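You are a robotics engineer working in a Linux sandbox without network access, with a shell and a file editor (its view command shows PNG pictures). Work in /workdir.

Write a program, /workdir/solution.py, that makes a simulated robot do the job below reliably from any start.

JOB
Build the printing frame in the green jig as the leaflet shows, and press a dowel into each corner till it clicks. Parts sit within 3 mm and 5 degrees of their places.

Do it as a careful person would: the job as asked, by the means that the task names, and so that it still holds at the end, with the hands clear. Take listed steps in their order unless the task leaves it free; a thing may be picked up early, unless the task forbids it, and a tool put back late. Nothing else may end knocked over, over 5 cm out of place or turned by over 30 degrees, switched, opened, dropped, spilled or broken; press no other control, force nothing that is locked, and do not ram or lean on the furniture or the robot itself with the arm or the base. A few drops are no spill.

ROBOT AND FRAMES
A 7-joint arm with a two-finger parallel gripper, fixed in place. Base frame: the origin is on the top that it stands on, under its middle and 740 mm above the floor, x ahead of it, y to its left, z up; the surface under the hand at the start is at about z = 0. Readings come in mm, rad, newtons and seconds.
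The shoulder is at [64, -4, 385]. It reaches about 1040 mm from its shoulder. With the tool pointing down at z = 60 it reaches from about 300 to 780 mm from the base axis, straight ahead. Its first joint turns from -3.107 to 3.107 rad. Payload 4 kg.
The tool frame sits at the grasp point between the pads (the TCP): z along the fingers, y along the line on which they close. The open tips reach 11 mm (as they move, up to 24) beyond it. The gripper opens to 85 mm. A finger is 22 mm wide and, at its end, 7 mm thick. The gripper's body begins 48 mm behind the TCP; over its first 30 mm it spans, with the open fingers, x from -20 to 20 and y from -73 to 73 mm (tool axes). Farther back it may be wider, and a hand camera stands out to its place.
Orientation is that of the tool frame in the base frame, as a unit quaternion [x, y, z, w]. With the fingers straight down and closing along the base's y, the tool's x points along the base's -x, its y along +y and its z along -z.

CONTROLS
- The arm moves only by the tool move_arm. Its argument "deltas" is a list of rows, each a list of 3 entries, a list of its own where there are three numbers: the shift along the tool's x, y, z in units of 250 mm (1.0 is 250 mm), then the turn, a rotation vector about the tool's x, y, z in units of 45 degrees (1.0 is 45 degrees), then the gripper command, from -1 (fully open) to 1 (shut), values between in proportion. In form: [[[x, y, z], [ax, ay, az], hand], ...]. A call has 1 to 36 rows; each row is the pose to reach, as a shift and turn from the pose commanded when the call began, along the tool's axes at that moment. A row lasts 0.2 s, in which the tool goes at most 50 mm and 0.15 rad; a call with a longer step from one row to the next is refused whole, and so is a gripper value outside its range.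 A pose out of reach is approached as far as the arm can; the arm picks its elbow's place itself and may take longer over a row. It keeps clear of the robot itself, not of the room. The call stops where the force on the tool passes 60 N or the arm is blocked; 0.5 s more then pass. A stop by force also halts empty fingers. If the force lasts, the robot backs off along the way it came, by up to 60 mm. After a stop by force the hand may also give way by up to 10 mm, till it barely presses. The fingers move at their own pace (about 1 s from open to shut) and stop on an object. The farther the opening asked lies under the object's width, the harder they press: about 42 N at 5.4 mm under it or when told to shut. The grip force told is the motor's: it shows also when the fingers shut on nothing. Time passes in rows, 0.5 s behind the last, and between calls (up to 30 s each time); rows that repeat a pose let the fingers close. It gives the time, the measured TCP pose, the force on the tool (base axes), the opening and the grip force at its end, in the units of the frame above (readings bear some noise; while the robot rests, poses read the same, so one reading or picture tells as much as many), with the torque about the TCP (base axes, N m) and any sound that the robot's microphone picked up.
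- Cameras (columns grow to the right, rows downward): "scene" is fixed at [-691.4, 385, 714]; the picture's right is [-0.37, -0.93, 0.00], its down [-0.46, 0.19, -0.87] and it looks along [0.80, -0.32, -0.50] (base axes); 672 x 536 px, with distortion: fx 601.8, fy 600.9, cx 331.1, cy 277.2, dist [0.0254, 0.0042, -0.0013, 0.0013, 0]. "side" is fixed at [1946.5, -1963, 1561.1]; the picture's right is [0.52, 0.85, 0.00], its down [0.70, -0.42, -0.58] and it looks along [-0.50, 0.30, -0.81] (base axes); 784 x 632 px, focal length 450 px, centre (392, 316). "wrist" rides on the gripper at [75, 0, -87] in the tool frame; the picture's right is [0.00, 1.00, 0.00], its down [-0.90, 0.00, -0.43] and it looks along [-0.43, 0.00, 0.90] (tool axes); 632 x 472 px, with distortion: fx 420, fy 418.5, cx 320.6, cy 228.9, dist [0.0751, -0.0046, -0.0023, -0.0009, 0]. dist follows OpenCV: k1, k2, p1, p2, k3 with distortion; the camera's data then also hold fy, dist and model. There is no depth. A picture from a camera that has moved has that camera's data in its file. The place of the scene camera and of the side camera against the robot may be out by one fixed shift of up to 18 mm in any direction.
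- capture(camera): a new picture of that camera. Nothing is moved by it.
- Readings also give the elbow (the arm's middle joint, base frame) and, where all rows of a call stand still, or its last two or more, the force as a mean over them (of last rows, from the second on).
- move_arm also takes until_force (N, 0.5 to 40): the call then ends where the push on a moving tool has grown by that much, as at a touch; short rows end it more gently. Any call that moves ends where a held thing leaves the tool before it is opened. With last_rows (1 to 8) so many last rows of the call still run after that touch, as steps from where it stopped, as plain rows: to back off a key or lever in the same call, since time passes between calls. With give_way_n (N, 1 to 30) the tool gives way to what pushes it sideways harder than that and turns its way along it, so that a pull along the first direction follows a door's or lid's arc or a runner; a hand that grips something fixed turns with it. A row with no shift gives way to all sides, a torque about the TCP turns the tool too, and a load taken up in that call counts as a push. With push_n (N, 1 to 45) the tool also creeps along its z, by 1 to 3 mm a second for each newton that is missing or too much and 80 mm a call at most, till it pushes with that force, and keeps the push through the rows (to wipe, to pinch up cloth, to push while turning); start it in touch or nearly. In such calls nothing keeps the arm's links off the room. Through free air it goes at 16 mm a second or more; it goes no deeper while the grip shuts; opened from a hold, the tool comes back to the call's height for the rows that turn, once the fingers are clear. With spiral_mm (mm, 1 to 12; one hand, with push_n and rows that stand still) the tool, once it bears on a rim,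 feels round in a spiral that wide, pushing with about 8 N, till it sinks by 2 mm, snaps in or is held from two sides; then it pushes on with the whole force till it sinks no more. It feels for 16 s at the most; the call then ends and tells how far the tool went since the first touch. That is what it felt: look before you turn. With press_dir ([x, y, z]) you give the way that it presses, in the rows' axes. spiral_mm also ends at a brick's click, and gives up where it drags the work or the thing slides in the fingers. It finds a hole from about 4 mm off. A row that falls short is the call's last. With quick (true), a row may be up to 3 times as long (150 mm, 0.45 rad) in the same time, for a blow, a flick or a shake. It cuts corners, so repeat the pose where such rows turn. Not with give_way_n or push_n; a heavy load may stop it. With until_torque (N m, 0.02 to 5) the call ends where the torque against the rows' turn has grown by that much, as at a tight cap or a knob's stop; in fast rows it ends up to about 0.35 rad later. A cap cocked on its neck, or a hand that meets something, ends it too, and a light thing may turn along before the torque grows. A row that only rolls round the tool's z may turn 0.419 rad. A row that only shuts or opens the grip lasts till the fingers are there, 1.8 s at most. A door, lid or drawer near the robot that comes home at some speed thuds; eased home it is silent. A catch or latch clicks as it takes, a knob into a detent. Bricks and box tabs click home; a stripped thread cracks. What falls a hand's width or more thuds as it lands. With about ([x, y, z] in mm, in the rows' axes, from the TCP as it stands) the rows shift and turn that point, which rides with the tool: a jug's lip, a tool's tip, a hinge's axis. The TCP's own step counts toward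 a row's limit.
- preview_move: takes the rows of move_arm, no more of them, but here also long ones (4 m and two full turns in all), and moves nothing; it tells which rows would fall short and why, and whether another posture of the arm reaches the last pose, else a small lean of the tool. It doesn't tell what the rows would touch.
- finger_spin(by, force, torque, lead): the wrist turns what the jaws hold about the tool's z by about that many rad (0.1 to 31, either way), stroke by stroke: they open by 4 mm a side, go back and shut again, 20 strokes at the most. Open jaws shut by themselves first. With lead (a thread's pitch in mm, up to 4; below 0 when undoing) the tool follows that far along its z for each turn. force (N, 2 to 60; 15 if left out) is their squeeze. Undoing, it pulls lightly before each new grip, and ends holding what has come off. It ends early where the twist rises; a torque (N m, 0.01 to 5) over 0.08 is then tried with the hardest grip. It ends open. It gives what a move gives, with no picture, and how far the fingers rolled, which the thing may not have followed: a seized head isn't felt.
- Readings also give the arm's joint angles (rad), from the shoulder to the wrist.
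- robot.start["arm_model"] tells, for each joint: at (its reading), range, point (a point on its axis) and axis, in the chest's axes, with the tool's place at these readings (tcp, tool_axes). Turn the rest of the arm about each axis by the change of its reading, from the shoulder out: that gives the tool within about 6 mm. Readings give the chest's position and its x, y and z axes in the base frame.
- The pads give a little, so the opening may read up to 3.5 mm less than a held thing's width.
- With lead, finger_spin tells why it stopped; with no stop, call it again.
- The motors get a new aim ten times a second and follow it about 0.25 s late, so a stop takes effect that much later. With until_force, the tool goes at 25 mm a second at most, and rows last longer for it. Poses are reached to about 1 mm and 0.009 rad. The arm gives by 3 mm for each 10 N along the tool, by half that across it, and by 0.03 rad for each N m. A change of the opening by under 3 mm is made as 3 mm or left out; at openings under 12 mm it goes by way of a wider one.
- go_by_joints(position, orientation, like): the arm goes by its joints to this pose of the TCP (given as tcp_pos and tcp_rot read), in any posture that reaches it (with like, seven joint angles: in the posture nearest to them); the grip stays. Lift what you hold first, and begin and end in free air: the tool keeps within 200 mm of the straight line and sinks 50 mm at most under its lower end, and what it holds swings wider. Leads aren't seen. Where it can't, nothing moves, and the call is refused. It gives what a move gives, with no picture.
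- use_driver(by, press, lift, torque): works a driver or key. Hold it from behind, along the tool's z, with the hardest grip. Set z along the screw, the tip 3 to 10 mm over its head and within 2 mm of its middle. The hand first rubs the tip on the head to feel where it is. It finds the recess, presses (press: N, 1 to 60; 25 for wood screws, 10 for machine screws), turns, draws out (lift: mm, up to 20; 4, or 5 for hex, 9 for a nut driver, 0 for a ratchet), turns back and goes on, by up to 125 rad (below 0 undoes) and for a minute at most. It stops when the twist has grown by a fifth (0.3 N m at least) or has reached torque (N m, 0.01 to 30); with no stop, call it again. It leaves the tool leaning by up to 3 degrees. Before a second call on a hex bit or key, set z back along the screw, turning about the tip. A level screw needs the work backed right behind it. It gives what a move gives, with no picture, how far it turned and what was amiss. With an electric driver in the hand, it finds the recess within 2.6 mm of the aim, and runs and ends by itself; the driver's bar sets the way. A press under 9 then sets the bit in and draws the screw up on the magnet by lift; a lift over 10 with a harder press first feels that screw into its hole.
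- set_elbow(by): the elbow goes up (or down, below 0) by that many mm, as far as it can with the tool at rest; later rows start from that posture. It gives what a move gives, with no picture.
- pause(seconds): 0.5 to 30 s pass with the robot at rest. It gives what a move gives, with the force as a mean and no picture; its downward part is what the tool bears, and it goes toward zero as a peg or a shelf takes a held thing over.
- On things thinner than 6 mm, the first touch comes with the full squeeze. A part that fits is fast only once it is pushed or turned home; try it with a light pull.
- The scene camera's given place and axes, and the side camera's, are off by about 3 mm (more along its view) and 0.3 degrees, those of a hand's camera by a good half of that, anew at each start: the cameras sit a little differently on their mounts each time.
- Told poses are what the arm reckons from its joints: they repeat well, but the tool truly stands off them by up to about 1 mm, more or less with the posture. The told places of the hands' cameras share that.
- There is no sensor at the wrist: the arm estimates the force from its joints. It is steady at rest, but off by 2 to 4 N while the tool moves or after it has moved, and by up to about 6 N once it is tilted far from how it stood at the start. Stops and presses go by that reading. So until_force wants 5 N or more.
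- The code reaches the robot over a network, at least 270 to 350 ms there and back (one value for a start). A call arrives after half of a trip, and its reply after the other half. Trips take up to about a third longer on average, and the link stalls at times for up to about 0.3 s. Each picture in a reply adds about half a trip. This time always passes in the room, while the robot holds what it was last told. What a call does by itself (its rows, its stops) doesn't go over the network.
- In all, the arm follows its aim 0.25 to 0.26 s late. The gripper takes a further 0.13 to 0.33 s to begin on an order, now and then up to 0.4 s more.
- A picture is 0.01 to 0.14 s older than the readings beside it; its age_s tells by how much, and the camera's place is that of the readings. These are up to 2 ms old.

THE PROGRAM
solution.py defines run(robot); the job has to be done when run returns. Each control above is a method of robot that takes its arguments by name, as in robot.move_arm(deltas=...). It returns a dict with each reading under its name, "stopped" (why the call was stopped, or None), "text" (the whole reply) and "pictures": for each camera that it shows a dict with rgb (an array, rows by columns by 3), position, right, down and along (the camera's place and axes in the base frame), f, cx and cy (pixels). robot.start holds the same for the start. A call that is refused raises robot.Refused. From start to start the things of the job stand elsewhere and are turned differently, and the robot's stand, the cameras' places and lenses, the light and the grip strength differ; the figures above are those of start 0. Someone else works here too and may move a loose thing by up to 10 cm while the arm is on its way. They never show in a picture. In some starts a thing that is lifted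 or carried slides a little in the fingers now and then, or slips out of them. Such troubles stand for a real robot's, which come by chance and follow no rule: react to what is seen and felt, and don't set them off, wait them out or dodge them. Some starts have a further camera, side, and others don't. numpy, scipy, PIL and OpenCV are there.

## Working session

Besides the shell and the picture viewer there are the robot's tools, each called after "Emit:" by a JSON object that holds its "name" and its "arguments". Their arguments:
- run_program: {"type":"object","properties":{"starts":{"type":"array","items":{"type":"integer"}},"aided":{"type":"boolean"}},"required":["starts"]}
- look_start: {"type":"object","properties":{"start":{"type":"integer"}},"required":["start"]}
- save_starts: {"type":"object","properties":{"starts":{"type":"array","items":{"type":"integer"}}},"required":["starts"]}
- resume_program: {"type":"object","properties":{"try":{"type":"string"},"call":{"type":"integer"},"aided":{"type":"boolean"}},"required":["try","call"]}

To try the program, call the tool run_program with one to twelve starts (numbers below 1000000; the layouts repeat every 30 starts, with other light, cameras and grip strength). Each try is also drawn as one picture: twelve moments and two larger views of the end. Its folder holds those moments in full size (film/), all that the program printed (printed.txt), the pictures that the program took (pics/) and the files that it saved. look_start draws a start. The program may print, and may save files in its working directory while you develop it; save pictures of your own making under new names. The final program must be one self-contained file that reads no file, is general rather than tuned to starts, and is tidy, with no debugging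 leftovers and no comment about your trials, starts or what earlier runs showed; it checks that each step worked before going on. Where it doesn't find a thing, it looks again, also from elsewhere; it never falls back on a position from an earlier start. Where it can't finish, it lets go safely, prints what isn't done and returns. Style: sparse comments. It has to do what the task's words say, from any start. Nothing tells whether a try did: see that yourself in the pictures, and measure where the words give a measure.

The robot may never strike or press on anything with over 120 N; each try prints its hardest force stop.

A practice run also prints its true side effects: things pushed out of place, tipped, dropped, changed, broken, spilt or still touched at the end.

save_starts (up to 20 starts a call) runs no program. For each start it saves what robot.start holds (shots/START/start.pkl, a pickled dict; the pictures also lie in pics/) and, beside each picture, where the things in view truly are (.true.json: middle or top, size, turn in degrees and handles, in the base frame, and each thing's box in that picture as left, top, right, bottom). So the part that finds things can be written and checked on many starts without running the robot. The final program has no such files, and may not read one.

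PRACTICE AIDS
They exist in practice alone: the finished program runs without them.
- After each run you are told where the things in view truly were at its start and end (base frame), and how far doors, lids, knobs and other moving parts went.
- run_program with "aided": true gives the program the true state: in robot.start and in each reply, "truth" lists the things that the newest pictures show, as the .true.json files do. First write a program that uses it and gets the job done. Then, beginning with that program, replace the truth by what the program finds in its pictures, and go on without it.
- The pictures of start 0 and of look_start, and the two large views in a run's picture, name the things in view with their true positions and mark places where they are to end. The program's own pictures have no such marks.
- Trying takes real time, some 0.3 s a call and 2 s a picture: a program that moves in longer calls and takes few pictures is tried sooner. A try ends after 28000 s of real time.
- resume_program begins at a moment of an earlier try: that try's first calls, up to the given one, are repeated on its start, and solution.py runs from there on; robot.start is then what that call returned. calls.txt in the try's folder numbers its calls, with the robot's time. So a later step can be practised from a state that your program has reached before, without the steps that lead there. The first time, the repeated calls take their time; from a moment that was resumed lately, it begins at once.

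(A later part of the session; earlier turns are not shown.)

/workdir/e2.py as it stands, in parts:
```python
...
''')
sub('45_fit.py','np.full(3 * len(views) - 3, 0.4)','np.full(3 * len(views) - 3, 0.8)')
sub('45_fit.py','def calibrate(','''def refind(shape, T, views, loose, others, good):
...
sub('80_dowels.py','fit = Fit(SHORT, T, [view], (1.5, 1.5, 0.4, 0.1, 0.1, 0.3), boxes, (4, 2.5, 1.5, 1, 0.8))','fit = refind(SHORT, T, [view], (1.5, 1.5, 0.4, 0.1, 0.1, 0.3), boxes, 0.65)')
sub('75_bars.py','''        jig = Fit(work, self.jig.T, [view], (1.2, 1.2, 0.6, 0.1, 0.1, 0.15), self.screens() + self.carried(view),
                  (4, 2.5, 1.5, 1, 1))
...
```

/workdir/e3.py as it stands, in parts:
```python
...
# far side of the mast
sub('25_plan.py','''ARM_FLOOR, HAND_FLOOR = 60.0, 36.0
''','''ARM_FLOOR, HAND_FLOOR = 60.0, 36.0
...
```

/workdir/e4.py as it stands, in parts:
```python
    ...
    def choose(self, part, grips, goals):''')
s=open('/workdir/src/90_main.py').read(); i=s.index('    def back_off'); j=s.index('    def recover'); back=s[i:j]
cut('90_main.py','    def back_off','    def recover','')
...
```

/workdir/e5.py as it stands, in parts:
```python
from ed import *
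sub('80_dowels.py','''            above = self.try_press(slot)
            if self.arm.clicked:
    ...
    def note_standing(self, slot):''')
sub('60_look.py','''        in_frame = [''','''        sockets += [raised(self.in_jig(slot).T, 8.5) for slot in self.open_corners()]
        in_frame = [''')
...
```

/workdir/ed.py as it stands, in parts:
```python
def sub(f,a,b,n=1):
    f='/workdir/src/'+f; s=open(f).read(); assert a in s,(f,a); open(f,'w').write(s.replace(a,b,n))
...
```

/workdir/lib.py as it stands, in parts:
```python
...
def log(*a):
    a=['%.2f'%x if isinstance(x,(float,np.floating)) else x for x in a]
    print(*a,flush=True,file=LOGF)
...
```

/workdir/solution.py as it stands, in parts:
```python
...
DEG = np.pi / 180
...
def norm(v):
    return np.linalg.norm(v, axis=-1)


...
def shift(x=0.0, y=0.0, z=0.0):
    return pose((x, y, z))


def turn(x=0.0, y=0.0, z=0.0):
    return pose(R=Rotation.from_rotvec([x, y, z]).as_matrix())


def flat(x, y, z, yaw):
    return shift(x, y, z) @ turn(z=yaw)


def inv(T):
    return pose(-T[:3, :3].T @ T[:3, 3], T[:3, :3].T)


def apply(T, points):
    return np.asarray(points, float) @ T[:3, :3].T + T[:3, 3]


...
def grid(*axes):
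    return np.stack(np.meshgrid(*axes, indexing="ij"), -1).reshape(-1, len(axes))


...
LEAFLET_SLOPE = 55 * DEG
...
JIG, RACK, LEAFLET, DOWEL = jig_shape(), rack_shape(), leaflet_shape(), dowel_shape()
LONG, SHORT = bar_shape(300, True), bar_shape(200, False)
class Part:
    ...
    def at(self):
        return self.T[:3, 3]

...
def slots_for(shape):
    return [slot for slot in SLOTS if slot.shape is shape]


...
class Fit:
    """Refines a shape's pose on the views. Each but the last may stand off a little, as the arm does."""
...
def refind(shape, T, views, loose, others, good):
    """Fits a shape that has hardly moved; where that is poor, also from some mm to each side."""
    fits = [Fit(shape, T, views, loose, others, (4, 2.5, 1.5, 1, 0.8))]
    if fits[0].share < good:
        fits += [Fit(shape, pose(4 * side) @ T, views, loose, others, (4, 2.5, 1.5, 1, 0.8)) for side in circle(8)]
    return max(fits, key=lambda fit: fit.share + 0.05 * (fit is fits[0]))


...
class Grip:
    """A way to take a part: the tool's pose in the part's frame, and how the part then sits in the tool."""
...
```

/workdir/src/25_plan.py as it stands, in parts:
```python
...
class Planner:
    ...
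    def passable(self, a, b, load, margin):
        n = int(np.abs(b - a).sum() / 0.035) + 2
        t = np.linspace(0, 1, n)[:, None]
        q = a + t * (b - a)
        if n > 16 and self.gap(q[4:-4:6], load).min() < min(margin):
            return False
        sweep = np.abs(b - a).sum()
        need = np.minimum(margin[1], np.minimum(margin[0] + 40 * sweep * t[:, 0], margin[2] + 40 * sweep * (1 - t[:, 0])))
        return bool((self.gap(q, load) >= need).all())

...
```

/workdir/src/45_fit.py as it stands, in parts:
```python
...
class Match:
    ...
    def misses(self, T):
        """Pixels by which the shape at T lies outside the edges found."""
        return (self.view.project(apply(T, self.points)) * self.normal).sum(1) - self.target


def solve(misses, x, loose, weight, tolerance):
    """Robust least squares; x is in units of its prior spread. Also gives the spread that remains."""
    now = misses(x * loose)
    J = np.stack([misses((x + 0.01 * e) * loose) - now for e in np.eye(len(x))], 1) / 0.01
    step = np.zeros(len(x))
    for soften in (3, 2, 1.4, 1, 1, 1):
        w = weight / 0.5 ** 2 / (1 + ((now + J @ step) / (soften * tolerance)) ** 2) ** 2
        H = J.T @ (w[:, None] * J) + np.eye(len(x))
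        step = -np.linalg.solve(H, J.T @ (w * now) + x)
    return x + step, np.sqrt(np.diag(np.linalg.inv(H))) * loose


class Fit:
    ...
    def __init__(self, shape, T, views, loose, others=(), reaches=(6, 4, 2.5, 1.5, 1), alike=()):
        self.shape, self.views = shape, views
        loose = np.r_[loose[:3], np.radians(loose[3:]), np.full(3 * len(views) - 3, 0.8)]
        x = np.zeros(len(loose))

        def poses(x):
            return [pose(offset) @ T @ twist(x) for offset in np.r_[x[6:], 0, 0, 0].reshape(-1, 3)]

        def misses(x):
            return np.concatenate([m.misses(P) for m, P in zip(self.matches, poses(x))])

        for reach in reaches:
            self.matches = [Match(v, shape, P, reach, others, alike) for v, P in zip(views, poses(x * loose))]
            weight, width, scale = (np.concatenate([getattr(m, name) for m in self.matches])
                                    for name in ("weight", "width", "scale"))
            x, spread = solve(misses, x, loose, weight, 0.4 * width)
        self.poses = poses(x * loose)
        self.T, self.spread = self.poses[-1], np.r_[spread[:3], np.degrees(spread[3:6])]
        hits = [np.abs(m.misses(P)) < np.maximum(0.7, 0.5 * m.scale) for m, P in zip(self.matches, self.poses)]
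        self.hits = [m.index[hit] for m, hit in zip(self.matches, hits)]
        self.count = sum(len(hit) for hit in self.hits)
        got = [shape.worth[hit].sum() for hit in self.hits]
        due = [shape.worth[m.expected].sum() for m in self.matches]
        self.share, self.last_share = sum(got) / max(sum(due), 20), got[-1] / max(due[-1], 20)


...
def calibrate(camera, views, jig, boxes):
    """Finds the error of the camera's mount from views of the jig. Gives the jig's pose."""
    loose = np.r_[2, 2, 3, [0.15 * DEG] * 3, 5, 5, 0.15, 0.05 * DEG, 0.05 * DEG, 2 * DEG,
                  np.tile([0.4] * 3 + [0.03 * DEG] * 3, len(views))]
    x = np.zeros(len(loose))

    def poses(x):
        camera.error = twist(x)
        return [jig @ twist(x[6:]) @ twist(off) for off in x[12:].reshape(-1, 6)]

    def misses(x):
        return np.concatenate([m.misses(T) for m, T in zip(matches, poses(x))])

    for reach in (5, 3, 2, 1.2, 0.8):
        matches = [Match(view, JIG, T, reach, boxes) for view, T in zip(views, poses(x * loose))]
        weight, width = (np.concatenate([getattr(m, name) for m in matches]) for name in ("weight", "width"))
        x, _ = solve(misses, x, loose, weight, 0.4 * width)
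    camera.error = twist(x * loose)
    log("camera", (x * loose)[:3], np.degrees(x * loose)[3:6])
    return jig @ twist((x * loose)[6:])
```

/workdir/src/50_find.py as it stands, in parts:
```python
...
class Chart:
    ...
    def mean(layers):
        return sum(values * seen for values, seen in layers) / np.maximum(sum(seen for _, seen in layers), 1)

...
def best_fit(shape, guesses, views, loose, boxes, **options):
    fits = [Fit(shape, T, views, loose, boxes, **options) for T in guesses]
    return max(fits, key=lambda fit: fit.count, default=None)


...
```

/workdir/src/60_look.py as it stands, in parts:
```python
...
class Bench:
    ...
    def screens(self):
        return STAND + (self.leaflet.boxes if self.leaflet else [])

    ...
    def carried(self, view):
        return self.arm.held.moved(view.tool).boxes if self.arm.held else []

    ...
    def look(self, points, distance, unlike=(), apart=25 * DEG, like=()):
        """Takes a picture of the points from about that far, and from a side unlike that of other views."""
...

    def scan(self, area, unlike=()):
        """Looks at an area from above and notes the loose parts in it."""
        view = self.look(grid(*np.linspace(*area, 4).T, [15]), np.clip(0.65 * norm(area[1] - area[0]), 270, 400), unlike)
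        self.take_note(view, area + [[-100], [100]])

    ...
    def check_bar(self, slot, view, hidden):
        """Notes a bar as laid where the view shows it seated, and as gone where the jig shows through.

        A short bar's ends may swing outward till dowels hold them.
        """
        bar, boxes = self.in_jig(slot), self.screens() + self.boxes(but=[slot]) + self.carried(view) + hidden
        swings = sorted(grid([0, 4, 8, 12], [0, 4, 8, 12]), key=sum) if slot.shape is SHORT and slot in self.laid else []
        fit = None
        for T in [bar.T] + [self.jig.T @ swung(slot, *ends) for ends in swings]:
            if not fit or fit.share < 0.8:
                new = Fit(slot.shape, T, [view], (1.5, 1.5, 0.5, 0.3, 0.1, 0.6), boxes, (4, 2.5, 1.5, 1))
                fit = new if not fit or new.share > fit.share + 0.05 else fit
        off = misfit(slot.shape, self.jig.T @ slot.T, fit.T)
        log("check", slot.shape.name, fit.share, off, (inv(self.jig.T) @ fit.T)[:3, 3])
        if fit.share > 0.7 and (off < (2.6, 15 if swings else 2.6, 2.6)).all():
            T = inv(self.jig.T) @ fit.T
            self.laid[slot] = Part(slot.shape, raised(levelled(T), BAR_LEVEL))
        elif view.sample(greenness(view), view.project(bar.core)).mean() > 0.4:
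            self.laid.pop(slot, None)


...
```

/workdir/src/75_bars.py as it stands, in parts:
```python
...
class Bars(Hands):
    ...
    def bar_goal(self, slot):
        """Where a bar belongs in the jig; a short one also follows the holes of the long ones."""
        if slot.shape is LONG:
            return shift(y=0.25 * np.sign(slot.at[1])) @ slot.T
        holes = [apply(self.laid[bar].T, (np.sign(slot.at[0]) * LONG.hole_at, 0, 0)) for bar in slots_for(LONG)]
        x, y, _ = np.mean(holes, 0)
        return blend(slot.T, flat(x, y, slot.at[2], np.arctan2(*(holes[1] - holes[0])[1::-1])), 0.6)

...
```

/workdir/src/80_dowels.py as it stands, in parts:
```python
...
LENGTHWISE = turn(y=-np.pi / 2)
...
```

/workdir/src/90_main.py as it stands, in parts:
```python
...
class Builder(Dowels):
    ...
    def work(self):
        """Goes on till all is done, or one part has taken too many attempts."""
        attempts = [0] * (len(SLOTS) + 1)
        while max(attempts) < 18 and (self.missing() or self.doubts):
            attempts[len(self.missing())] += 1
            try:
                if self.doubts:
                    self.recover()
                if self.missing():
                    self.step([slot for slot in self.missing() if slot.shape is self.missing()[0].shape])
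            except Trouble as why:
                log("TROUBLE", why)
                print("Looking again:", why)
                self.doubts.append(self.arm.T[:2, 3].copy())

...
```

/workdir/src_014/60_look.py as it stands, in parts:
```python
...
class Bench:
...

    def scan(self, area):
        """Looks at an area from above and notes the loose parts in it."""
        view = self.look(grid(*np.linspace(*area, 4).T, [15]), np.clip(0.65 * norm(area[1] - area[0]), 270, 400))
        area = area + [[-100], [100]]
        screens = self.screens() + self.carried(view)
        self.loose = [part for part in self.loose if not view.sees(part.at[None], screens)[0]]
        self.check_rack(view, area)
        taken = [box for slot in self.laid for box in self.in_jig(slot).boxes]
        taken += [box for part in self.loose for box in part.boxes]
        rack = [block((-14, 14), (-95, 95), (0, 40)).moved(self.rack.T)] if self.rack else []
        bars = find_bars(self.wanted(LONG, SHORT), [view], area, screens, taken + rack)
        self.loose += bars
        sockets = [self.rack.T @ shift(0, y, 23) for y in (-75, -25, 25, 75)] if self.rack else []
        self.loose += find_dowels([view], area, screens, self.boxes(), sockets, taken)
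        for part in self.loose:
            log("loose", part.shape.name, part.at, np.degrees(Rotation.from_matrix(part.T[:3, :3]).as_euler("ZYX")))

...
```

```bash
cd /workdir && cat src/50_find.py
```

```text
# ---------------------------------------------------------------- finding things

def kept(work):
    """Works an image out once for each view."""
    def image(view):
        if work not in view.images:
            view.images[work] = work(view)
        return view.images[work]
    return image


@kept
def greenness(view):
    return ramp(view.tones()[0], -0.12, -0.22)


@kept
def woodness(view):
    a, b, _ = view.tones()
    return ramp(a, 0.08, 0.13) * ramp(a, 0.55, 0.45) * ramp(b, 0.04, 0.1)


@kept
def pinkness(view):
    a, b, g = view.tones(1.0)
    pink = ramp(a - 0.25 * b + 0.03 * g, 0.18, 0.215) * ramp(a, 0.55, 0.45) * ramp(g, -1.6, -1.2) * ramp(b, 0.08, 0.14)
    filled = cv2.morphologyEx(pink, cv2.MORPH_CLOSE, cv2.getStructuringElement(cv2.MORPH_ELLIPSE, (25, 25)))
    return np.where(view.raw[..., 0] > 225, filled, pink)


def paperness(view):
    a, b, g = view.tones(2.0)
    paper = ramp(a - b, 0.015, 0.045) * ramp(a, 0.1, 0.07) * ramp(g, -0.35, -0.1)
    plain = ramp(np.abs(a), 0.1, 0.06) * (1 - paper)
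    return paper - 0.7 * plain


@kept
def paleness(view):
    return np.log(np.maximum(view.rgb @ np.float32(PALE), 5) / 88)


class Chart:
    """A level grid on which views are laid over each other, to search them for a pattern."""

    def __init__(self, views, area, step, boxes):
        self.views, self.step, self.boxes = views, step, boxes
        x, y = (np.arange(low, high + step, step) for low, high in np.transpose(area))
        self.xy = grid(x, y).reshape(len(x), len(y), 2)

    def layers(self, z, images):
        """Each view's image at the height z, and where the view sees that."""
        points = np.dstack([self.xy, np.full(self.xy.shape[:2], z)])
        return [(view.sample(image, view.project(points)), view.sees(points, self.boxes))
                for view, image in zip(self.views, images)]

    @staticmethod
    def mean(layers):
        return sum(values * seen for values, seen in layers) / np.maximum(sum(seen for _, seen in layers), 1)

    def slopes(self, layers):
        """Gradients along x and y, at most 1 long."""
        slopes = []
        for values, seen in layers:
            slope = np.array(np.gradient(cv2.GaussianBlur(values, (0, 0), 2.0 / self.step), self.step))
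            slopes.append((slope / np.maximum(np.hypot(*slope), 0.05), ndimage.binary_erosion(seen, iterations=2)))
        return self.mean(slopes)

    def search(self, layers, pattern, radius, yaws, count=1, apart=20):
        """Best places as (score, x, y, yaw); pattern(u, v, yaw) weighs each layer in the thing's frame."""
        ticks = np.arange(-np.ceil(radius / self.step), np.ceil(radius / self.step) + 1) * self.step
        x, y = np.meshgrid(ticks, ticks, indexing="ij")
        layers = [np.float32(layer) for layer in layers]
        best, turned = np.full(self.xy.shape[:2], -np.inf), np.zeros(self.xy.shape[:2])
        for yaw in yaws:
            c, s = np.cos(yaw), np.sin(yaw)
            score = sum(cv2.filter2D(layer, -1, np.float32(kernel), borderType=cv2.BORDER_CONSTANT)
                        for layer, kernel in zip(layers, pattern(c * x + s * y, c * y - s * x, yaw)))
            turned[score > best] = yaw
            best = np.maximum(best, score)
        peaks = np.argwhere((best == ndimage.maximum_filter(best, int(apart / self.step) | 1)) & (best > 0))
        found = [(best[i, j], *self.xy[i, j], turned[i, j]) for i, j in peaks]
        return sorted(found, reverse=True)[:count]


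def patch(u, v, half_u, half_v, soft=3.0):
    return ramp(np.abs(u), half_u + soft / 2, half_u - soft / 2) * ramp(np.abs(v), half_v + soft / 2, half_v - soft / 2)


def share(weights):
    return weights / weights.sum()


def turns(end, step):
    return np.arange(0, end, step) * DEG


def best_fit(shape, guesses, views, loose, boxes, **options):
    fits = [Fit(shape, T, views, loose, boxes, **options) for T in guesses]
    return max(fits, key=lambda fit: fit.count, default=None)


def around(centre, half):
    return np.array([centre[:2]]) + [[-half], [half]]


WORKSPACE = np.array([(-520, -620), (1000, 1000)])


def blots(views, area, z, image, boxes, least, step=6.0):
    """Areas round the blots of one material that cover at least so many square mm."""
    chart = Chart(views, area, step, boxes)
    mask = chart.mean(chart.layers(z, [image(view) for view in views])) > 0.45
    labels, _ = ndimage.label(ndimage.binary_closing(mask, iterations=2))
    cells = [chart.xy[labels == k] for k in 1 + np.flatnonzero(np.bincount(labels.ravel())[1:] * step ** 2 > least)]
    return [np.array([xy.min(0) - 25, xy.max(0) + 25]) for xy in cells]


def find_leaflet(views):
    images, levels = [paperness(view) for view in views], (0, 30, 80, 130, 180, 230, 265)

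    def pattern(u, v, yaw):
        for z in levels:
            across = v - (z - 136) / np.tan(LEAFLET_SLOPE)
            if z in (0, 265):
                inward = across * (130 - z) > 0
                yield share(patch(u, across, 200, 16, 8) * inward) - share(patch(u, across, 200, 24, 8) * ~inward)
            else:
                yield share(patch(u, across, 210, 6, 8)) - 0.6 * share(patch(np.abs(u) - 230, across, 16, 6, 8))

    chart = Chart(views, WORKSPACE, 10.0, STAND)
    layers = [chart.mean(chart.layers(z, images)) for z in levels]
    found = [place for start in turns(360, 60)
             for place in chart.search(layers, pattern, 280, start + turns(60, 6), 2, 60)]
    found = sorted((place for place in found if place[0] > 2 and (flat(0, 0, 0, -place[3]) @ shift(*place[1:3]))[1, 3] > 200), reverse=True)
    log("leaflet", np.array(found[:3]))
    guesses = [flat(x, y, 136, yaw) @ turn(x=LEAFLET_SLOPE) for _, x, y, yaw in found[:2]]
    return best_fit(LEAFLET, guesses, views, (15, 6, 10, 0.3, 2, 2), STAND, reaches=(18, 12, 8, 4, 2))


def find_jig(views, area, boxes):
    def pattern(u, v, yaw):
        inside = patch(u, v, 175, 125, 5)
        rim = inside - patch(u, v, 157, 107, 5)
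        return [share(rim) + 0.5 * share(patch(u, v, 110, 60, 5)) - share(patch(u, v, 193, 143, 5) - inside)]

    guesses = []
    for part in blots(views, area, DECK, greenness, boxes, 15000):
        chart = Chart(views, part + [[-60], [60]], 5.0, boxes)
        green = chart.mean(chart.layers(DECK, [2 * greenness(view) - 1 for view in views]))
        guesses += [flat(x, y, 0, yaw) for score, x, y, yaw in chart.search([green], pattern, 245, turns(180, 3))
                    if score > 1]
    return best_fit(JIG, guesses, views, (8, 8, 1, 0.1, 0.1, 3), boxes, reaches=(10, 6, 4, 2.5, 1.5, 1))


def darkness(values, step):
    """How much darker than its surroundings a spot of a hole's size is."""
    size = int(17 / step) | 1
    closed = cv2.morphologyEx(values, cv2.MORPH_CLOSE, np.ones((size, size), np.uint8))
    return ramp(closed - values, 0.2, 0.8)


def find_rack(views, area, boxes):
    def pattern(u, v, yaw):
        inside = patch(u, v, 90, 115, 4)
        spots = sum(np.exp(-((u + 65) ** 2 + (v - y) ** 2) / 32) for y in (-75, -25, 25, 75))
        return (share(inside) - share(patch(u, v, 106, 131, 4) - inside),
                1.5 * (share(spots) - share(patch(u + 65, v, 10, 95))))

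    guesses = []
    for part in blots(views, area, BOARD, woodness, boxes, 15000):
        chart = Chart(views, part, 4.0, boxes)
        wood = chart.mean(chart.layers(BOARD, [2 * woodness(view) - 1 for view in views]))
        holes = chart.mean([(darkness(values, chart.step), seen)
                            for values, seen in chart.layers(18, [paleness(view) for view in views])])
        found = chart.search([wood, holes], pattern, 175, turns(360, 4), 2)
        log("rack", np.array(found))
        guesses += [flat(x, y, 0, yaw) @ shift(-65) for score, x, y, yaw in found if score > 1]
    return best_fit(RACK, guesses, views, (8, 8, 0.7, 0.1, 0.1, 3), boxes, reaches=(8, 5, 3, 2, 1))


def bar_places(shape, views, area, boxes, level):
    chart = Chart(views, area, 3.0, boxes)
    pale = chart.layers(level, [paleness(view) for view in views])
    wood = chart.mean(chart.layers(level, [2 * woodness(view) - 1 for view in views]))
    seen = np.max([seen for _, seen in pale], 0)
    holes = chart.mean([(darkness(values, chart.step), seen) for values, seen in pale])
    end = shape.length / 2

    def pattern(u, v, yaw):
        sides = share(patch(u, np.abs(v) - BAR_WIDTH / 2, end, 1.5))
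        ends = share(patch(np.abs(u) - end, v, 1.5, 11))
        du, dv = -0.25 * ends * np.sign(u), -sides * np.sign(v)
        inside = share(patch(u, v, end, 10))
        spots = share(np.exp(-((np.abs(u) - shape.hole_at) ** 2 + v ** 2) / 30))
        return (np.cos(yaw) * du - np.sin(yaw) * dv, np.sin(yaw) * du + np.cos(yaw) * dv,
                0.6 * inside, 0.4 * spots - 1.5 * inside, -0.8 * inside)

    return chart.search([*chart.slopes(pale), wood, holes, seen], pattern, end + 6, turns(180, 2), 6, 24)


BAR_FLAT, BAR_LOOSE = (8, 6, 1, 0.3, 0.5, 3), (8, 6, 4, 8, 3, 3)


def overlap(part, boxes):
    """The share of a part's core that lies inside the boxes."""
    core = part.core
    return np.mean(np.min([box.distance(core) for box in boxes] + [np.ones(len(core))], 0) < 0)


def in_line(a, b, eye):
    """Whether most of one of two parts shows in front of or behind the other."""
    return any(np.any([box.hides(eye, 2 * p.core - eye) for box in q.boxes], 0).mean() > 0.6 for p, q in ((a, b), (b, a)))


def sift(fits, least, taken):
    """The good fits as parts, best first, without those that clash with a better one or with the boxes taken."""
    parts, taken = [], list(taken)
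    for fit in sorted(fits, key=lambda fit: -fit.share):
        part = Part(fit.shape, fit.T, fit.views)
        log("  sift", fit.shape.length, fit.T[:3, 3], fit.share, fit.count, overlap(part, taken))
        if fit.share > least and overlap(part, taken) < (0.5 if part.shape is DOWEL else 0.35):
            if not any(in_line(part, other, fit.views[-1].eye) for other in parts):
                parts.append(part)
                taken += part.boxes
    return parts


def ground(xy, boxes):
    """Height of the top of whatever lies at these places."""
    height = np.zeros(len(xy))
    for box in boxes:
        top = box.T[2, 3] + np.abs(box.T[2, :3]) @ box.half + box.radius
        over = box.distance(np.c_[xy, np.full(len(xy), box.T[2, 3])]) < 0
        height[over] = np.maximum(height[over], top)
    return height


def find_bars(shapes, view, area, screens, boxes, taken, decoys):
    """Bars that lie on the table, on the boxes or on each other. One in line with a decoy has to fit well."""
    def credible(fit):
        spheres, core = placed(fit.shape.spheres, fit.T), Part(fit.shape, fit.T).core
        gap = (spheres[:, 2] - spheres[:, 3] - ground(spheres[:, :2], boxes + under)).min()
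        doubtful = any(box.hides(view.eye, 2 * core - view.eye).mean() > 0.3 for box in decoys)
        return -6 < gap < 13 and view.sees(core, screens).mean() > 0.4 and (fit.share > 0.88 or not doubtful)

    def fits_from(shape, T):
        fits = [Fit(shape, T, views, loose, screens, (8, 6, 4, 2.5, 1.5, 1)) for loose in (BAR_FLAT, BAR_LOOSE)]
        return list(filter(credible, fits))

    found, views = [], [view]
    for level in (BOARD + BAR_HEIGHT, FRAME_TOP + 6):
        under = [box for bar in sift(found, 0.7, taken) for box in bar.boxes]
        fits = [fit for part in blots(views, area, level, woodness, screens, 2500) for shape in shapes
                for score, x, y, yaw in bar_places(shape, views, part, screens, level) if score > 0.2
                for fit in fits_from(shape, flat(x, y, level - BAR_HEIGHT / 2, yaw))]
        sure = [box for bar in sift(found + fits, 0.88, taken) for box in bar.boxes]
        found += fits + [fit for bar in sift(fits, 0.42, taken + sure)[:2] for shape in shapes
                         for along in range(-96, 97, 12) for fit in fits_from(shape, bar.T @ shift(along))]
    return sift(found, 0.7, taken)


def lying(x, y, z, yaw, slope=0.0):
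    """Pose of a dowel whose axis points along yaw; its x axis points down."""
    return flat(x, y, z, yaw) @ turn(y=np.pi / 2 - slope)


def resting(x, y, yaw, boxes):
    """How a dowel comes to rest at this place."""
    s = span(-16.5, 16.5, 1.5)
    height = ground(np.array([x, y]) + s[:, None] * (np.cos(yaw), np.sin(yaw)), boxes)
    slopes = np.arange(-40, 41) * DEG
    middles = (height - np.tan(slopes)[:, None] * s).max(1) + DOWEL_RADIUS / np.cos(slopes)
    return lying(x, y, middles.min(), yaw, slopes[middles.argmin()])


def pink_share(T, views, boxes):
    """How pink the dowel's visible middle is."""
    axis = apply(T, span(-13, 13, 2.6)[:, None] * UP)
    values = []
    for view in views:
        points = axis + 4 * unit(view.eye - axis)
        values += view.sample(pinkness(view), view.project(points))[view.sees(points, boxes)].tolist()
    return np.sum(values) / max(len(values), 6)


def dowel_places(view, area, boxes):
    """Points at the table's height behind which the view shows something like a dowel, with its heading."""
    def pattern(u, v, yaw):
        body = patch(u, v, 17, 4.5, 1.5)
        return [share(body) - 0.45 * share(patch(u, v, 22, 11, 1.5) - patch(u, v, 18, 6.5, 1.5))]

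    places = []
    for part in blots([view], area, 8, pinkness, boxes, 60, 3.0):
        chart = Chart([view], part, 1.5, boxes)
        found = chart.search([chart.mean(chart.layers(8, [pinkness(view)]))], pattern, 26, turns(180, 6), 6, 14)
        places += [(np.array([x, y, 8]), yaw) for score, x, y, yaw in found if score > 0.3]
    return places


def stands(T):
    return abs(T[2, 2]) > 0.85


def fit_dowel(T, views, screens, boxes, play=4.0):
    """Fits a dowel that stands, or that lies as the boxes under it let it."""
    def fit_from(T, loose, reaches):
        fit = Fit(DOWEL, T, views, loose, screens + boxes, reaches)
        fit.share = (0.3 + 0.7 * fit.share) * pink_share(fit.T, views, screens + boxes)
        fit.last_share = (0.3 + 0.7 * fit.last_share) * pink_share(fit.T, views[-1:], screens + boxes)
        return fit

    reaches = (play, 0.75 * play, 2, 1.5, 1)
    if stands(T):
        return fit_from(pose(T[:3, 3]), (play / 2, play / 2, 1.5, 2, 2, 0.01), reaches)
    free = fit_from(T, (1.0, play, play, 12, 4, 0.01), reaches)
    rest = resting(*free.T[:2, 3], np.arctan2(free.T[1, 2], free.T[0, 2]), boxes)
    snapped = fit_from(rest, (0.05, 2, 2, 5, 0.2, 0.01), (2.5, 1.5, 1, 1))
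    return snapped if snapped.share > free.share - 0.12 else free


def find_dowels(views, area, screens, boxes, sockets, taken):
    """Dowels that lie or stand on the boxes or the table, or stand in the sockets.

    In a single view a lying dowel can look like a standing one; in doubt it is then given as standing.
    """
    guesses, view = [T for T in sockets if pink_share(T, views, screens + boxes) > 0.6], views[-1]
    levels = np.array([0, BOARD, 18, DECK, 30, FRAME_TOP])

    def at_height(point, z):
        return (point + (view.eye - point) * (z - point[2]) / (view.eye[2] - point[2]))[:2]

    for point, yaw in dowel_places(view, area, screens):
        for z in levels + DOWEL_RADIUS:
            x, y = at_height(point, z)
            supported = np.abs(ground((x, y) + 5 * circle(8)[:, :2], boxes) + DOWEL_RADIUS - z).min() < 1.5
            for T in (resting(x, y, yaw, boxes), lying(x, y, z, yaw)):
                if supported and abs(T[2, 3] - z) < 4 and all(
                        norm(T[:3, 3] - G[:3, 3]) > 2 or abs(T[:3, 2] @ G[:3, 2]) < 0.99 for G in guesses):
                    guesses.append(T)
    for blot in blots([view], area, 8, pinkness, screens, 60, 3.0):
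        for z in levels:
            xy = at_height(np.r_[blot.mean(0), 8], z + DOWEL_LENGTH / 2)
            if abs(ground(xy[None], boxes)[0] - z) < 1.5:
                guesses.append(shift(*xy, z + DOWEL_LENGTH / 2))
    fits = [fit_dowel(T, views, screens, boxes) for T in guesses]
    for fit in fits:
        fit.share += 0.05 * (stands(fit.T) and len(views) == 1)
    return sift([fit for fit in fits if stands(fit.T) or overlap(Part(DOWEL, fit.T), boxes) < 0.35], 0.55, taken)
```

```bash
cd /workdir && cat > /tmp/e.py <<'EOF'
from ed import *
sub('75_bars.py','''        holes = [apply(self.laid[bar].T, (np.sign(slot.at[0]) * LONG.hole_at, 0, 0)) for bar in slots_for(LONG)]
''','''        hole = np.sign(slot.at[0]) * LONG.hole_at, 0, 0
        holes = [apply(self.laid.get(bar, bar).T, hole) for bar in slots_for(LONG)]
''')
sub('90_main.py','''    except Trouble as why:
        print("Stopped:", why)''','''    except Exception as why:
        print("Stopped:", why)''')
sub('45_fit.py','''prior spread. Also gives the spread that remains."""''','''prior spread."""''')
sub('45_fit.py','''    return x + step, np.sqrt(np.diag(np.linalg.inv(H))) * loose''','''    return x + step''')
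sub('45_fit.py','''def solve(misses, x, loose, weight, tolerance):''','''def solve(misses, x, loose, matches):''')
sub('45_fit.py','''    now = misses(x * loose)
''','''    weight, tolerance = np.concatenate([m.weight for m in matches]), 0.4 * np.concatenate([m.width for m in matches])
    now = misses(x * loose)
''')
sub('45_fit.py','''            weight, width, scale = (np.concatenate([getattr(m, name) for m in self.matches])
                                    for name in ("weight", "width", "scale"))
            x, spread = solve(misses, x, loose, weight, 0.4 * width)
        self.poses = poses(x * loose)
        self.T, self.spread = self.poses[-1], np.r_[spread[:3], np.degrees(spread[3:6])]
        hits = [np.abs(m.misses(P)) < np.maximum(0.7, 0.5 * m.scale) for m, P in zip(self.matches, self.poses)]
        self.hits = [m.index[hit] for m, hit in zip(self.matches, hits)]
        self.count = sum(len(hit) for hit in self.hits)
        got = [shape.worth[hit].sum() for hit in self.hits]
''','''            x = solve(misses, x, loose, self.matches)
        fitted = poses(x * loose)
        hits = [m.index[np.abs(m.misses(P)) < np.maximum(0.7, 0.5 * m.scale)] for m, P in zip(self.matches, fitted)]
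        self.T, self.count = fitted[-1], sum(len(hit) for hit in hits)
        got = [shape.worth[hit].sum() for hit in hits]
''')
sub('45_fit.py','''        weight, width = (np.concatenate([getattr(m, name) for m in matches]) for name in ("weight", "width"))
        x, _ = solve(misses, x, loose, weight, 0.4 * width)
''','''        x = solve(misses, x, loose, matches)
''')
EOF
PYTHONPATH=. python3 /tmp/e.py; grep -n "\.poses\|\.hits\|\.spread" src/*.py
sed -i "s|    out='\\\\n'.join(l for i,l in enumerate(lines) if i not in drop)|    out='\\\\n'.join(l for i,l in enumerate(lines) if i not in drop and l.strip()!='self.reply = reply')|" build.py; grep -n "not in drop" build.py
python3 build.py final; python3 chk.py; awk 'length>120 {print NR": "$0}' solution.py
```

```text
24:    out='\n'.join(l for i,l in enumerate(lines) if i not in drop and l.strip()!='self.reply = reply')
2382 lines
long 508 122
left 749         r, g, b = np.log(cv2.GaussianBlur(self.rgb, (0, 0), blur) / 110).transpose(2, 0, 1)
left 753         r, g, b = np.log(cv2.blur(self.raw, (5, 5))[::6, ::6]).reshape(-1, 3).T
left 975     return np.log(np.maximum(view.rgb @ np.float32(PALE), 5) / 88)
long 1070 140
long 1146 122
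long 1412 121
long 1494 121
long 1823 121
long 1840 126
long 1927 122
long 1938 126
long 2057 125
long 2100 126
unused top ['run']
unread attrs []
unused in pattern 1057 ['yaw']
unused in pattern 1076 ['yaw']
unused in pattern 1098 ['yaw']
unused in pattern 1221 ['yaw']
undefined []
508:         need = np.minimum(margin[1], np.minimum(margin[0] + 40 * sweep * t[:, 0], margin[2] + 40 * sweep * (1 - t[:, 0])))
1070:     found = sorted((place for place in found if place[0] > 2 and (flat(0, 0, 0, -place[3]) @ shift(*place[1:3]))[1, 3] > 200), reverse=True)
1146:     return any(np.any([box.hides(eye, 2 * p.core - eye) for box in q.boxes], 0).mean() > 0.6 for p, q in ((a, b), (b, a)))
1412:         view = self.look(grid(*np.linspace(*area, 4).T, [15]), np.clip(0.65 * norm(area[1] - area[0]), 270, 400), unlike)
1494:         swings = sorted(grid([0, 4, 8, 12], [0, 4, 8, 12]), key=sum) if slot.shape is SHORT and slot in self.laid else []
1823:         jig = refind(work, self.jig.T, [view], (1.2, 1.2, 0.6, 0.1, 0.1, 0.15), self.screens() + self.carried(view), 0.5)
1840:         """Brings a short bar down between the long ones: one end first and up to its long bar, so that the other has room."""
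1927:     for ends, pitch, offset, lift in grid([0, 1], np.array([0, -15, 15, -30, 30]) * DEG, np.arange(-20, 21, 4), [0, 2.5]):
1938:                 grips.append(Grip(cost + (play < 10) + 6 * abs(skew), LENGTHWISE @ turn(z=flip + skew) @ tool, opening, held))
2057:             fit = Fit(DOWEL, T @ shift(z=along), [view], (ahead, 0.4, lengthwise, 0.7, pitch, 0.01), (), (3, 2, 1.5, 1, 0.8))
2100:         """Dabs the dowel down lightly at and round the goal till it sinks in. It is lifted between, so as to drag nothing."""
```

```bash
cd /workdir && cat > /tmp/e.py <<'EOF'
from ed import *
sub('25_plan.py','''        n = int(np.abs(b - a).sum() / 0.035) + 2
        t = np.linspace(0, 1, n)[:, None]
        q = a + t * (b - a)
''','''        """Whether a joint move keeps the margins: at its start, on the way and at its end."""
        sweep = np.abs(b - a).sum()
        t = np.linspace(0, 1, int(sweep / 0.035) + 2)
        q = a + t[:, None] * (b - a)
''')
sub('25_plan.py','if n > 16 and','if len(q) > 16 and')
sub('25_plan.py','''        sweep = np.abs(b - a).sum()
        need = np.minimum(margin[1], np.minimum(margin[0] + 40 * sweep * t[:, 0], margin[2] + 40 * sweep * (1 - t[:, 0])))
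''','''        need = np.minimum(margin[1], np.minimum(margin[0] + 40 * sweep * t, margin[2] + 40 * sweep * (1 - t)))
''')
sub('50_find.py','''    found = sorted((place for place in found if place[0] > 2 and (flat(0, 0, 0, -place[3]) @ shift(*place[1:3]))[1, 3] > 200), reverse=True)
    log("leaflet", np.array(found[:3]))
    guesses = [flat(x, y, 136, yaw) @ turn(x=LEAFLET_SLOPE) for _, x, y, yaw in found[:2]]
    return best_fit(LEAFLET, guesses, views,''','''    facing = [flat(x, y, 136, yaw) @ turn(x=LEAFLET_SLOPE) for score, x, y, yaw in sorted(found, reverse=True)
              if score > 2 and y * np.cos(yaw) - x * np.sin(yaw) > 200]
    return best_fit(LEAFLET, facing[:2], views,''')
sub('50_find.py','''mean() > 0.6 for p, q in ((a, b), (b, a)))''','''mean() > 0.6
               for p, q in ((a, b), (b, a)))''')
sub('60_look.py','''        view = self.look(grid(*np.linspace(*area, 4).T, [15]), np.clip(0.65 * norm(area[1] - area[0]), 270, 400), unlike)
''','''        distance = np.clip(0.65 * norm(area[1] - area[0]), 270, 400)
        view = self.look(grid(*np.linspace(*area, 4).T, [15]), distance)
''')
sub('60_look.py','def scan(self, area, unlike=()):','def scan(self, area):')
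sub('60_look.py','''        swings = sorted(grid([0, 4, 8, 12], [0, 4, 8, 12]), key=sum) if slot.shape is SHORT and slot in self.laid else []
''','''        may_swing = slot.shape is SHORT and slot in self.laid
        swings = sorted(grid([0, 4, 8, 12], [0, 4, 8, 12]), key=sum) if may_swing else []
''')
sub('60_look.py','15 if swings else 2.6','15 if may_swing else 2.6')
sub('75_bars.py','''        jig = refind(work, self.jig.T, [view], (1.2, 1.2, 0.6, 0.1, 0.1, 0.15), self.screens() + self.carried(view), 0.5)
''','''        boxes = self.screens() + self.carried(view)
        jig = refind(work, self.jig.T, [view], (1.2, 1.2, 0.6, 0.1, 0.1, 0.15), boxes, 0.5)
''')
sub('75_bars.py','''Brings a short bar down between the long ones: one end first and up to its long bar, so that the other has room.''','''Brings a short bar down between the long ones, one end first, so that the other has room.''')
sub('80_dowels.py','''    for ends, pitch, offset, lift in grid([0, 1], np.array([0, -15, 15, -30, 30]) * DEG, np.arange(-20, 21, 4), [0, 2.5]):
''','''    pitches = np.array([0, -15, 15, -30, 30]) * DEG
    for ends, pitch, offset, lift in grid([0, 1], pitches, np.arange(-20, 21, 4), [0, 2.5]):
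''')
sub('80_dowels.py','''                grips.append(Grip(cost + (play < 10) + 6 * abs(skew), LENGTHWISE @ turn(z=flip + skew) @ tool, opening, held))
''','''                skewed = LENGTHWISE @ turn(z=flip + skew) @ tool
                grips.append(Grip(cost + (play < 10) + 6 * abs(skew), skewed, opening, held))
''')
sub('80_dowels.py','''            fit = Fit(DOWEL, T @ shift(z=along), [view], (ahead, 0.4, lengthwise, 0.7, pitch, 0.01), (), (3, 2, 1.5, 1, 0.8))
''','''            loose = ahead, 0.4, lengthwise, 0.7, pitch, 0.01
            fit = Fit(DOWEL, T @ shift(z=along), [view], loose, reaches=(3, 2, 1.5, 1, 0.8))
''')
sub('80_dowels.py','''Dabs the dowel down lightly at and round the goal till it sinks in. It is lifted between, so as to drag nothing.''','''Dabs the dowel down at and round the goal till it sinks in; it is lifted between, so as to drag nothing.''')
EOF
PYTHONPATH=. python3 /tmp/e.py; grep -n "scan(" src/*.py; python3 build.py final; python3 chk.py; grep -n "#" solution.py; cp solution.py sol_030_final.py; cp -r src src_030
```

```text
src/60_look.py:124:            self.scan(area)
src/60_look.py:130:    def scan(self, area):
src/70_hands.py:223:        self.scan(around((leg.T @ held.T)[:3, 3], 110))
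src/80_dowels.py:166:                    return self.scan(around(dowel.at + way[:3, 3] / 2, 130))
src/90_main.py:88:            self.scan(np.array([spots.min(0) - 50, spots.max(0) + 50]))
src/90_main.py:100:            self.scan(area)
src/90_main.py:127:                self.scan(around(xy, 170))
2389 lines
left 749         r, g, b = np.log(cv2.GaussianBlur(self.rgb, (0, 0), blur) / 110).transpose(2, 0, 1)
left 753         r, g, b = np.log(cv2.blur(self.raw, (5, 5))[::6, ::6]).reshape(-1, 3).T
left 975     return np.log(np.maximum(view.rgb @ np.float32(PALE), 5) / 88)
unused top ['run']
unread attrs []
unused in pattern 1057 ['yaw']
unused in pattern 1076 ['yaw']
unused in pattern 1098 ['yaw']
unused in pattern 1222 ['yaw']
undefined []
22:# ---------------------------------------------------------------- geometry
109:# ---------------------------------------------------------------- parts
121:# Weights of red, green and blue that make a material stand out from what lies beside it.
300:# The places of the parts in the jig's frame, in the leaflet's order.
310:# ---------------------------------------------------------------- kinematics
393:# ---------------------------------------------------------------- collisions and routes
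401:# The arm cannot get round the camera's mast into postures that cross this fence.
579:# ---------------------------------------------------------------- arm
694:# ---------------------------------------------------------------- pictures
813:# ---------------------------------------------------------------- fitting shapes to pictures
936:# ---------------------------------------------------------------- finding things
1285:# ---------------------------------------------------------------- looking round
1524:# ---------------------------------------------------------------- taking and carrying
1745:# ---------------------------------------------------------------- bars
1747:# A short bar's way in: along, outward, height of the lower shoulder, slope in degrees.
1896:# ---------------------------------------------------------------- dowels
1902:# Where to try for a hole, ahead of the tool and beside it; the camera judges the first less well.
2235:# ---------------------------------------------------------------- the job
```

```bash
cd /workdir && python3 -c "
import random
r=random.Random(20270102); L=list(range(30)); r.shuffle(L)
S=[30*r.randrange(10,33000)+l for l in L]; print(S[:12],[s%30 for s in S[:12]]); print(S[12:24],[s%30 for s in S[12:24]]); print(S[24:],[s%30 for s in S[24:]])"; df -h /workdir | tail -1
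```

```text
[825030, 776513, 362806, 672678, 95586, 239828, 130812, 48051, 841105, 712472, 541295, 83263] [0, 23, 16, 18, 6, 8, 12, 21, 25, 2, 5, 13]
[468622, 146729, 612206, 772434, 592754, 798057, 509680, 48759, 359385, 916369, 655757, 467711] [22, 29, 26, 24, 14, 27, 10, 9, 15, 19, 17, 11]
[742790, 304863, 768334, 839521, 571948, 162697] [20, 3, 4, 1, 28, 7]
/dev/vda        252G  2.0G   80G   3% /
```

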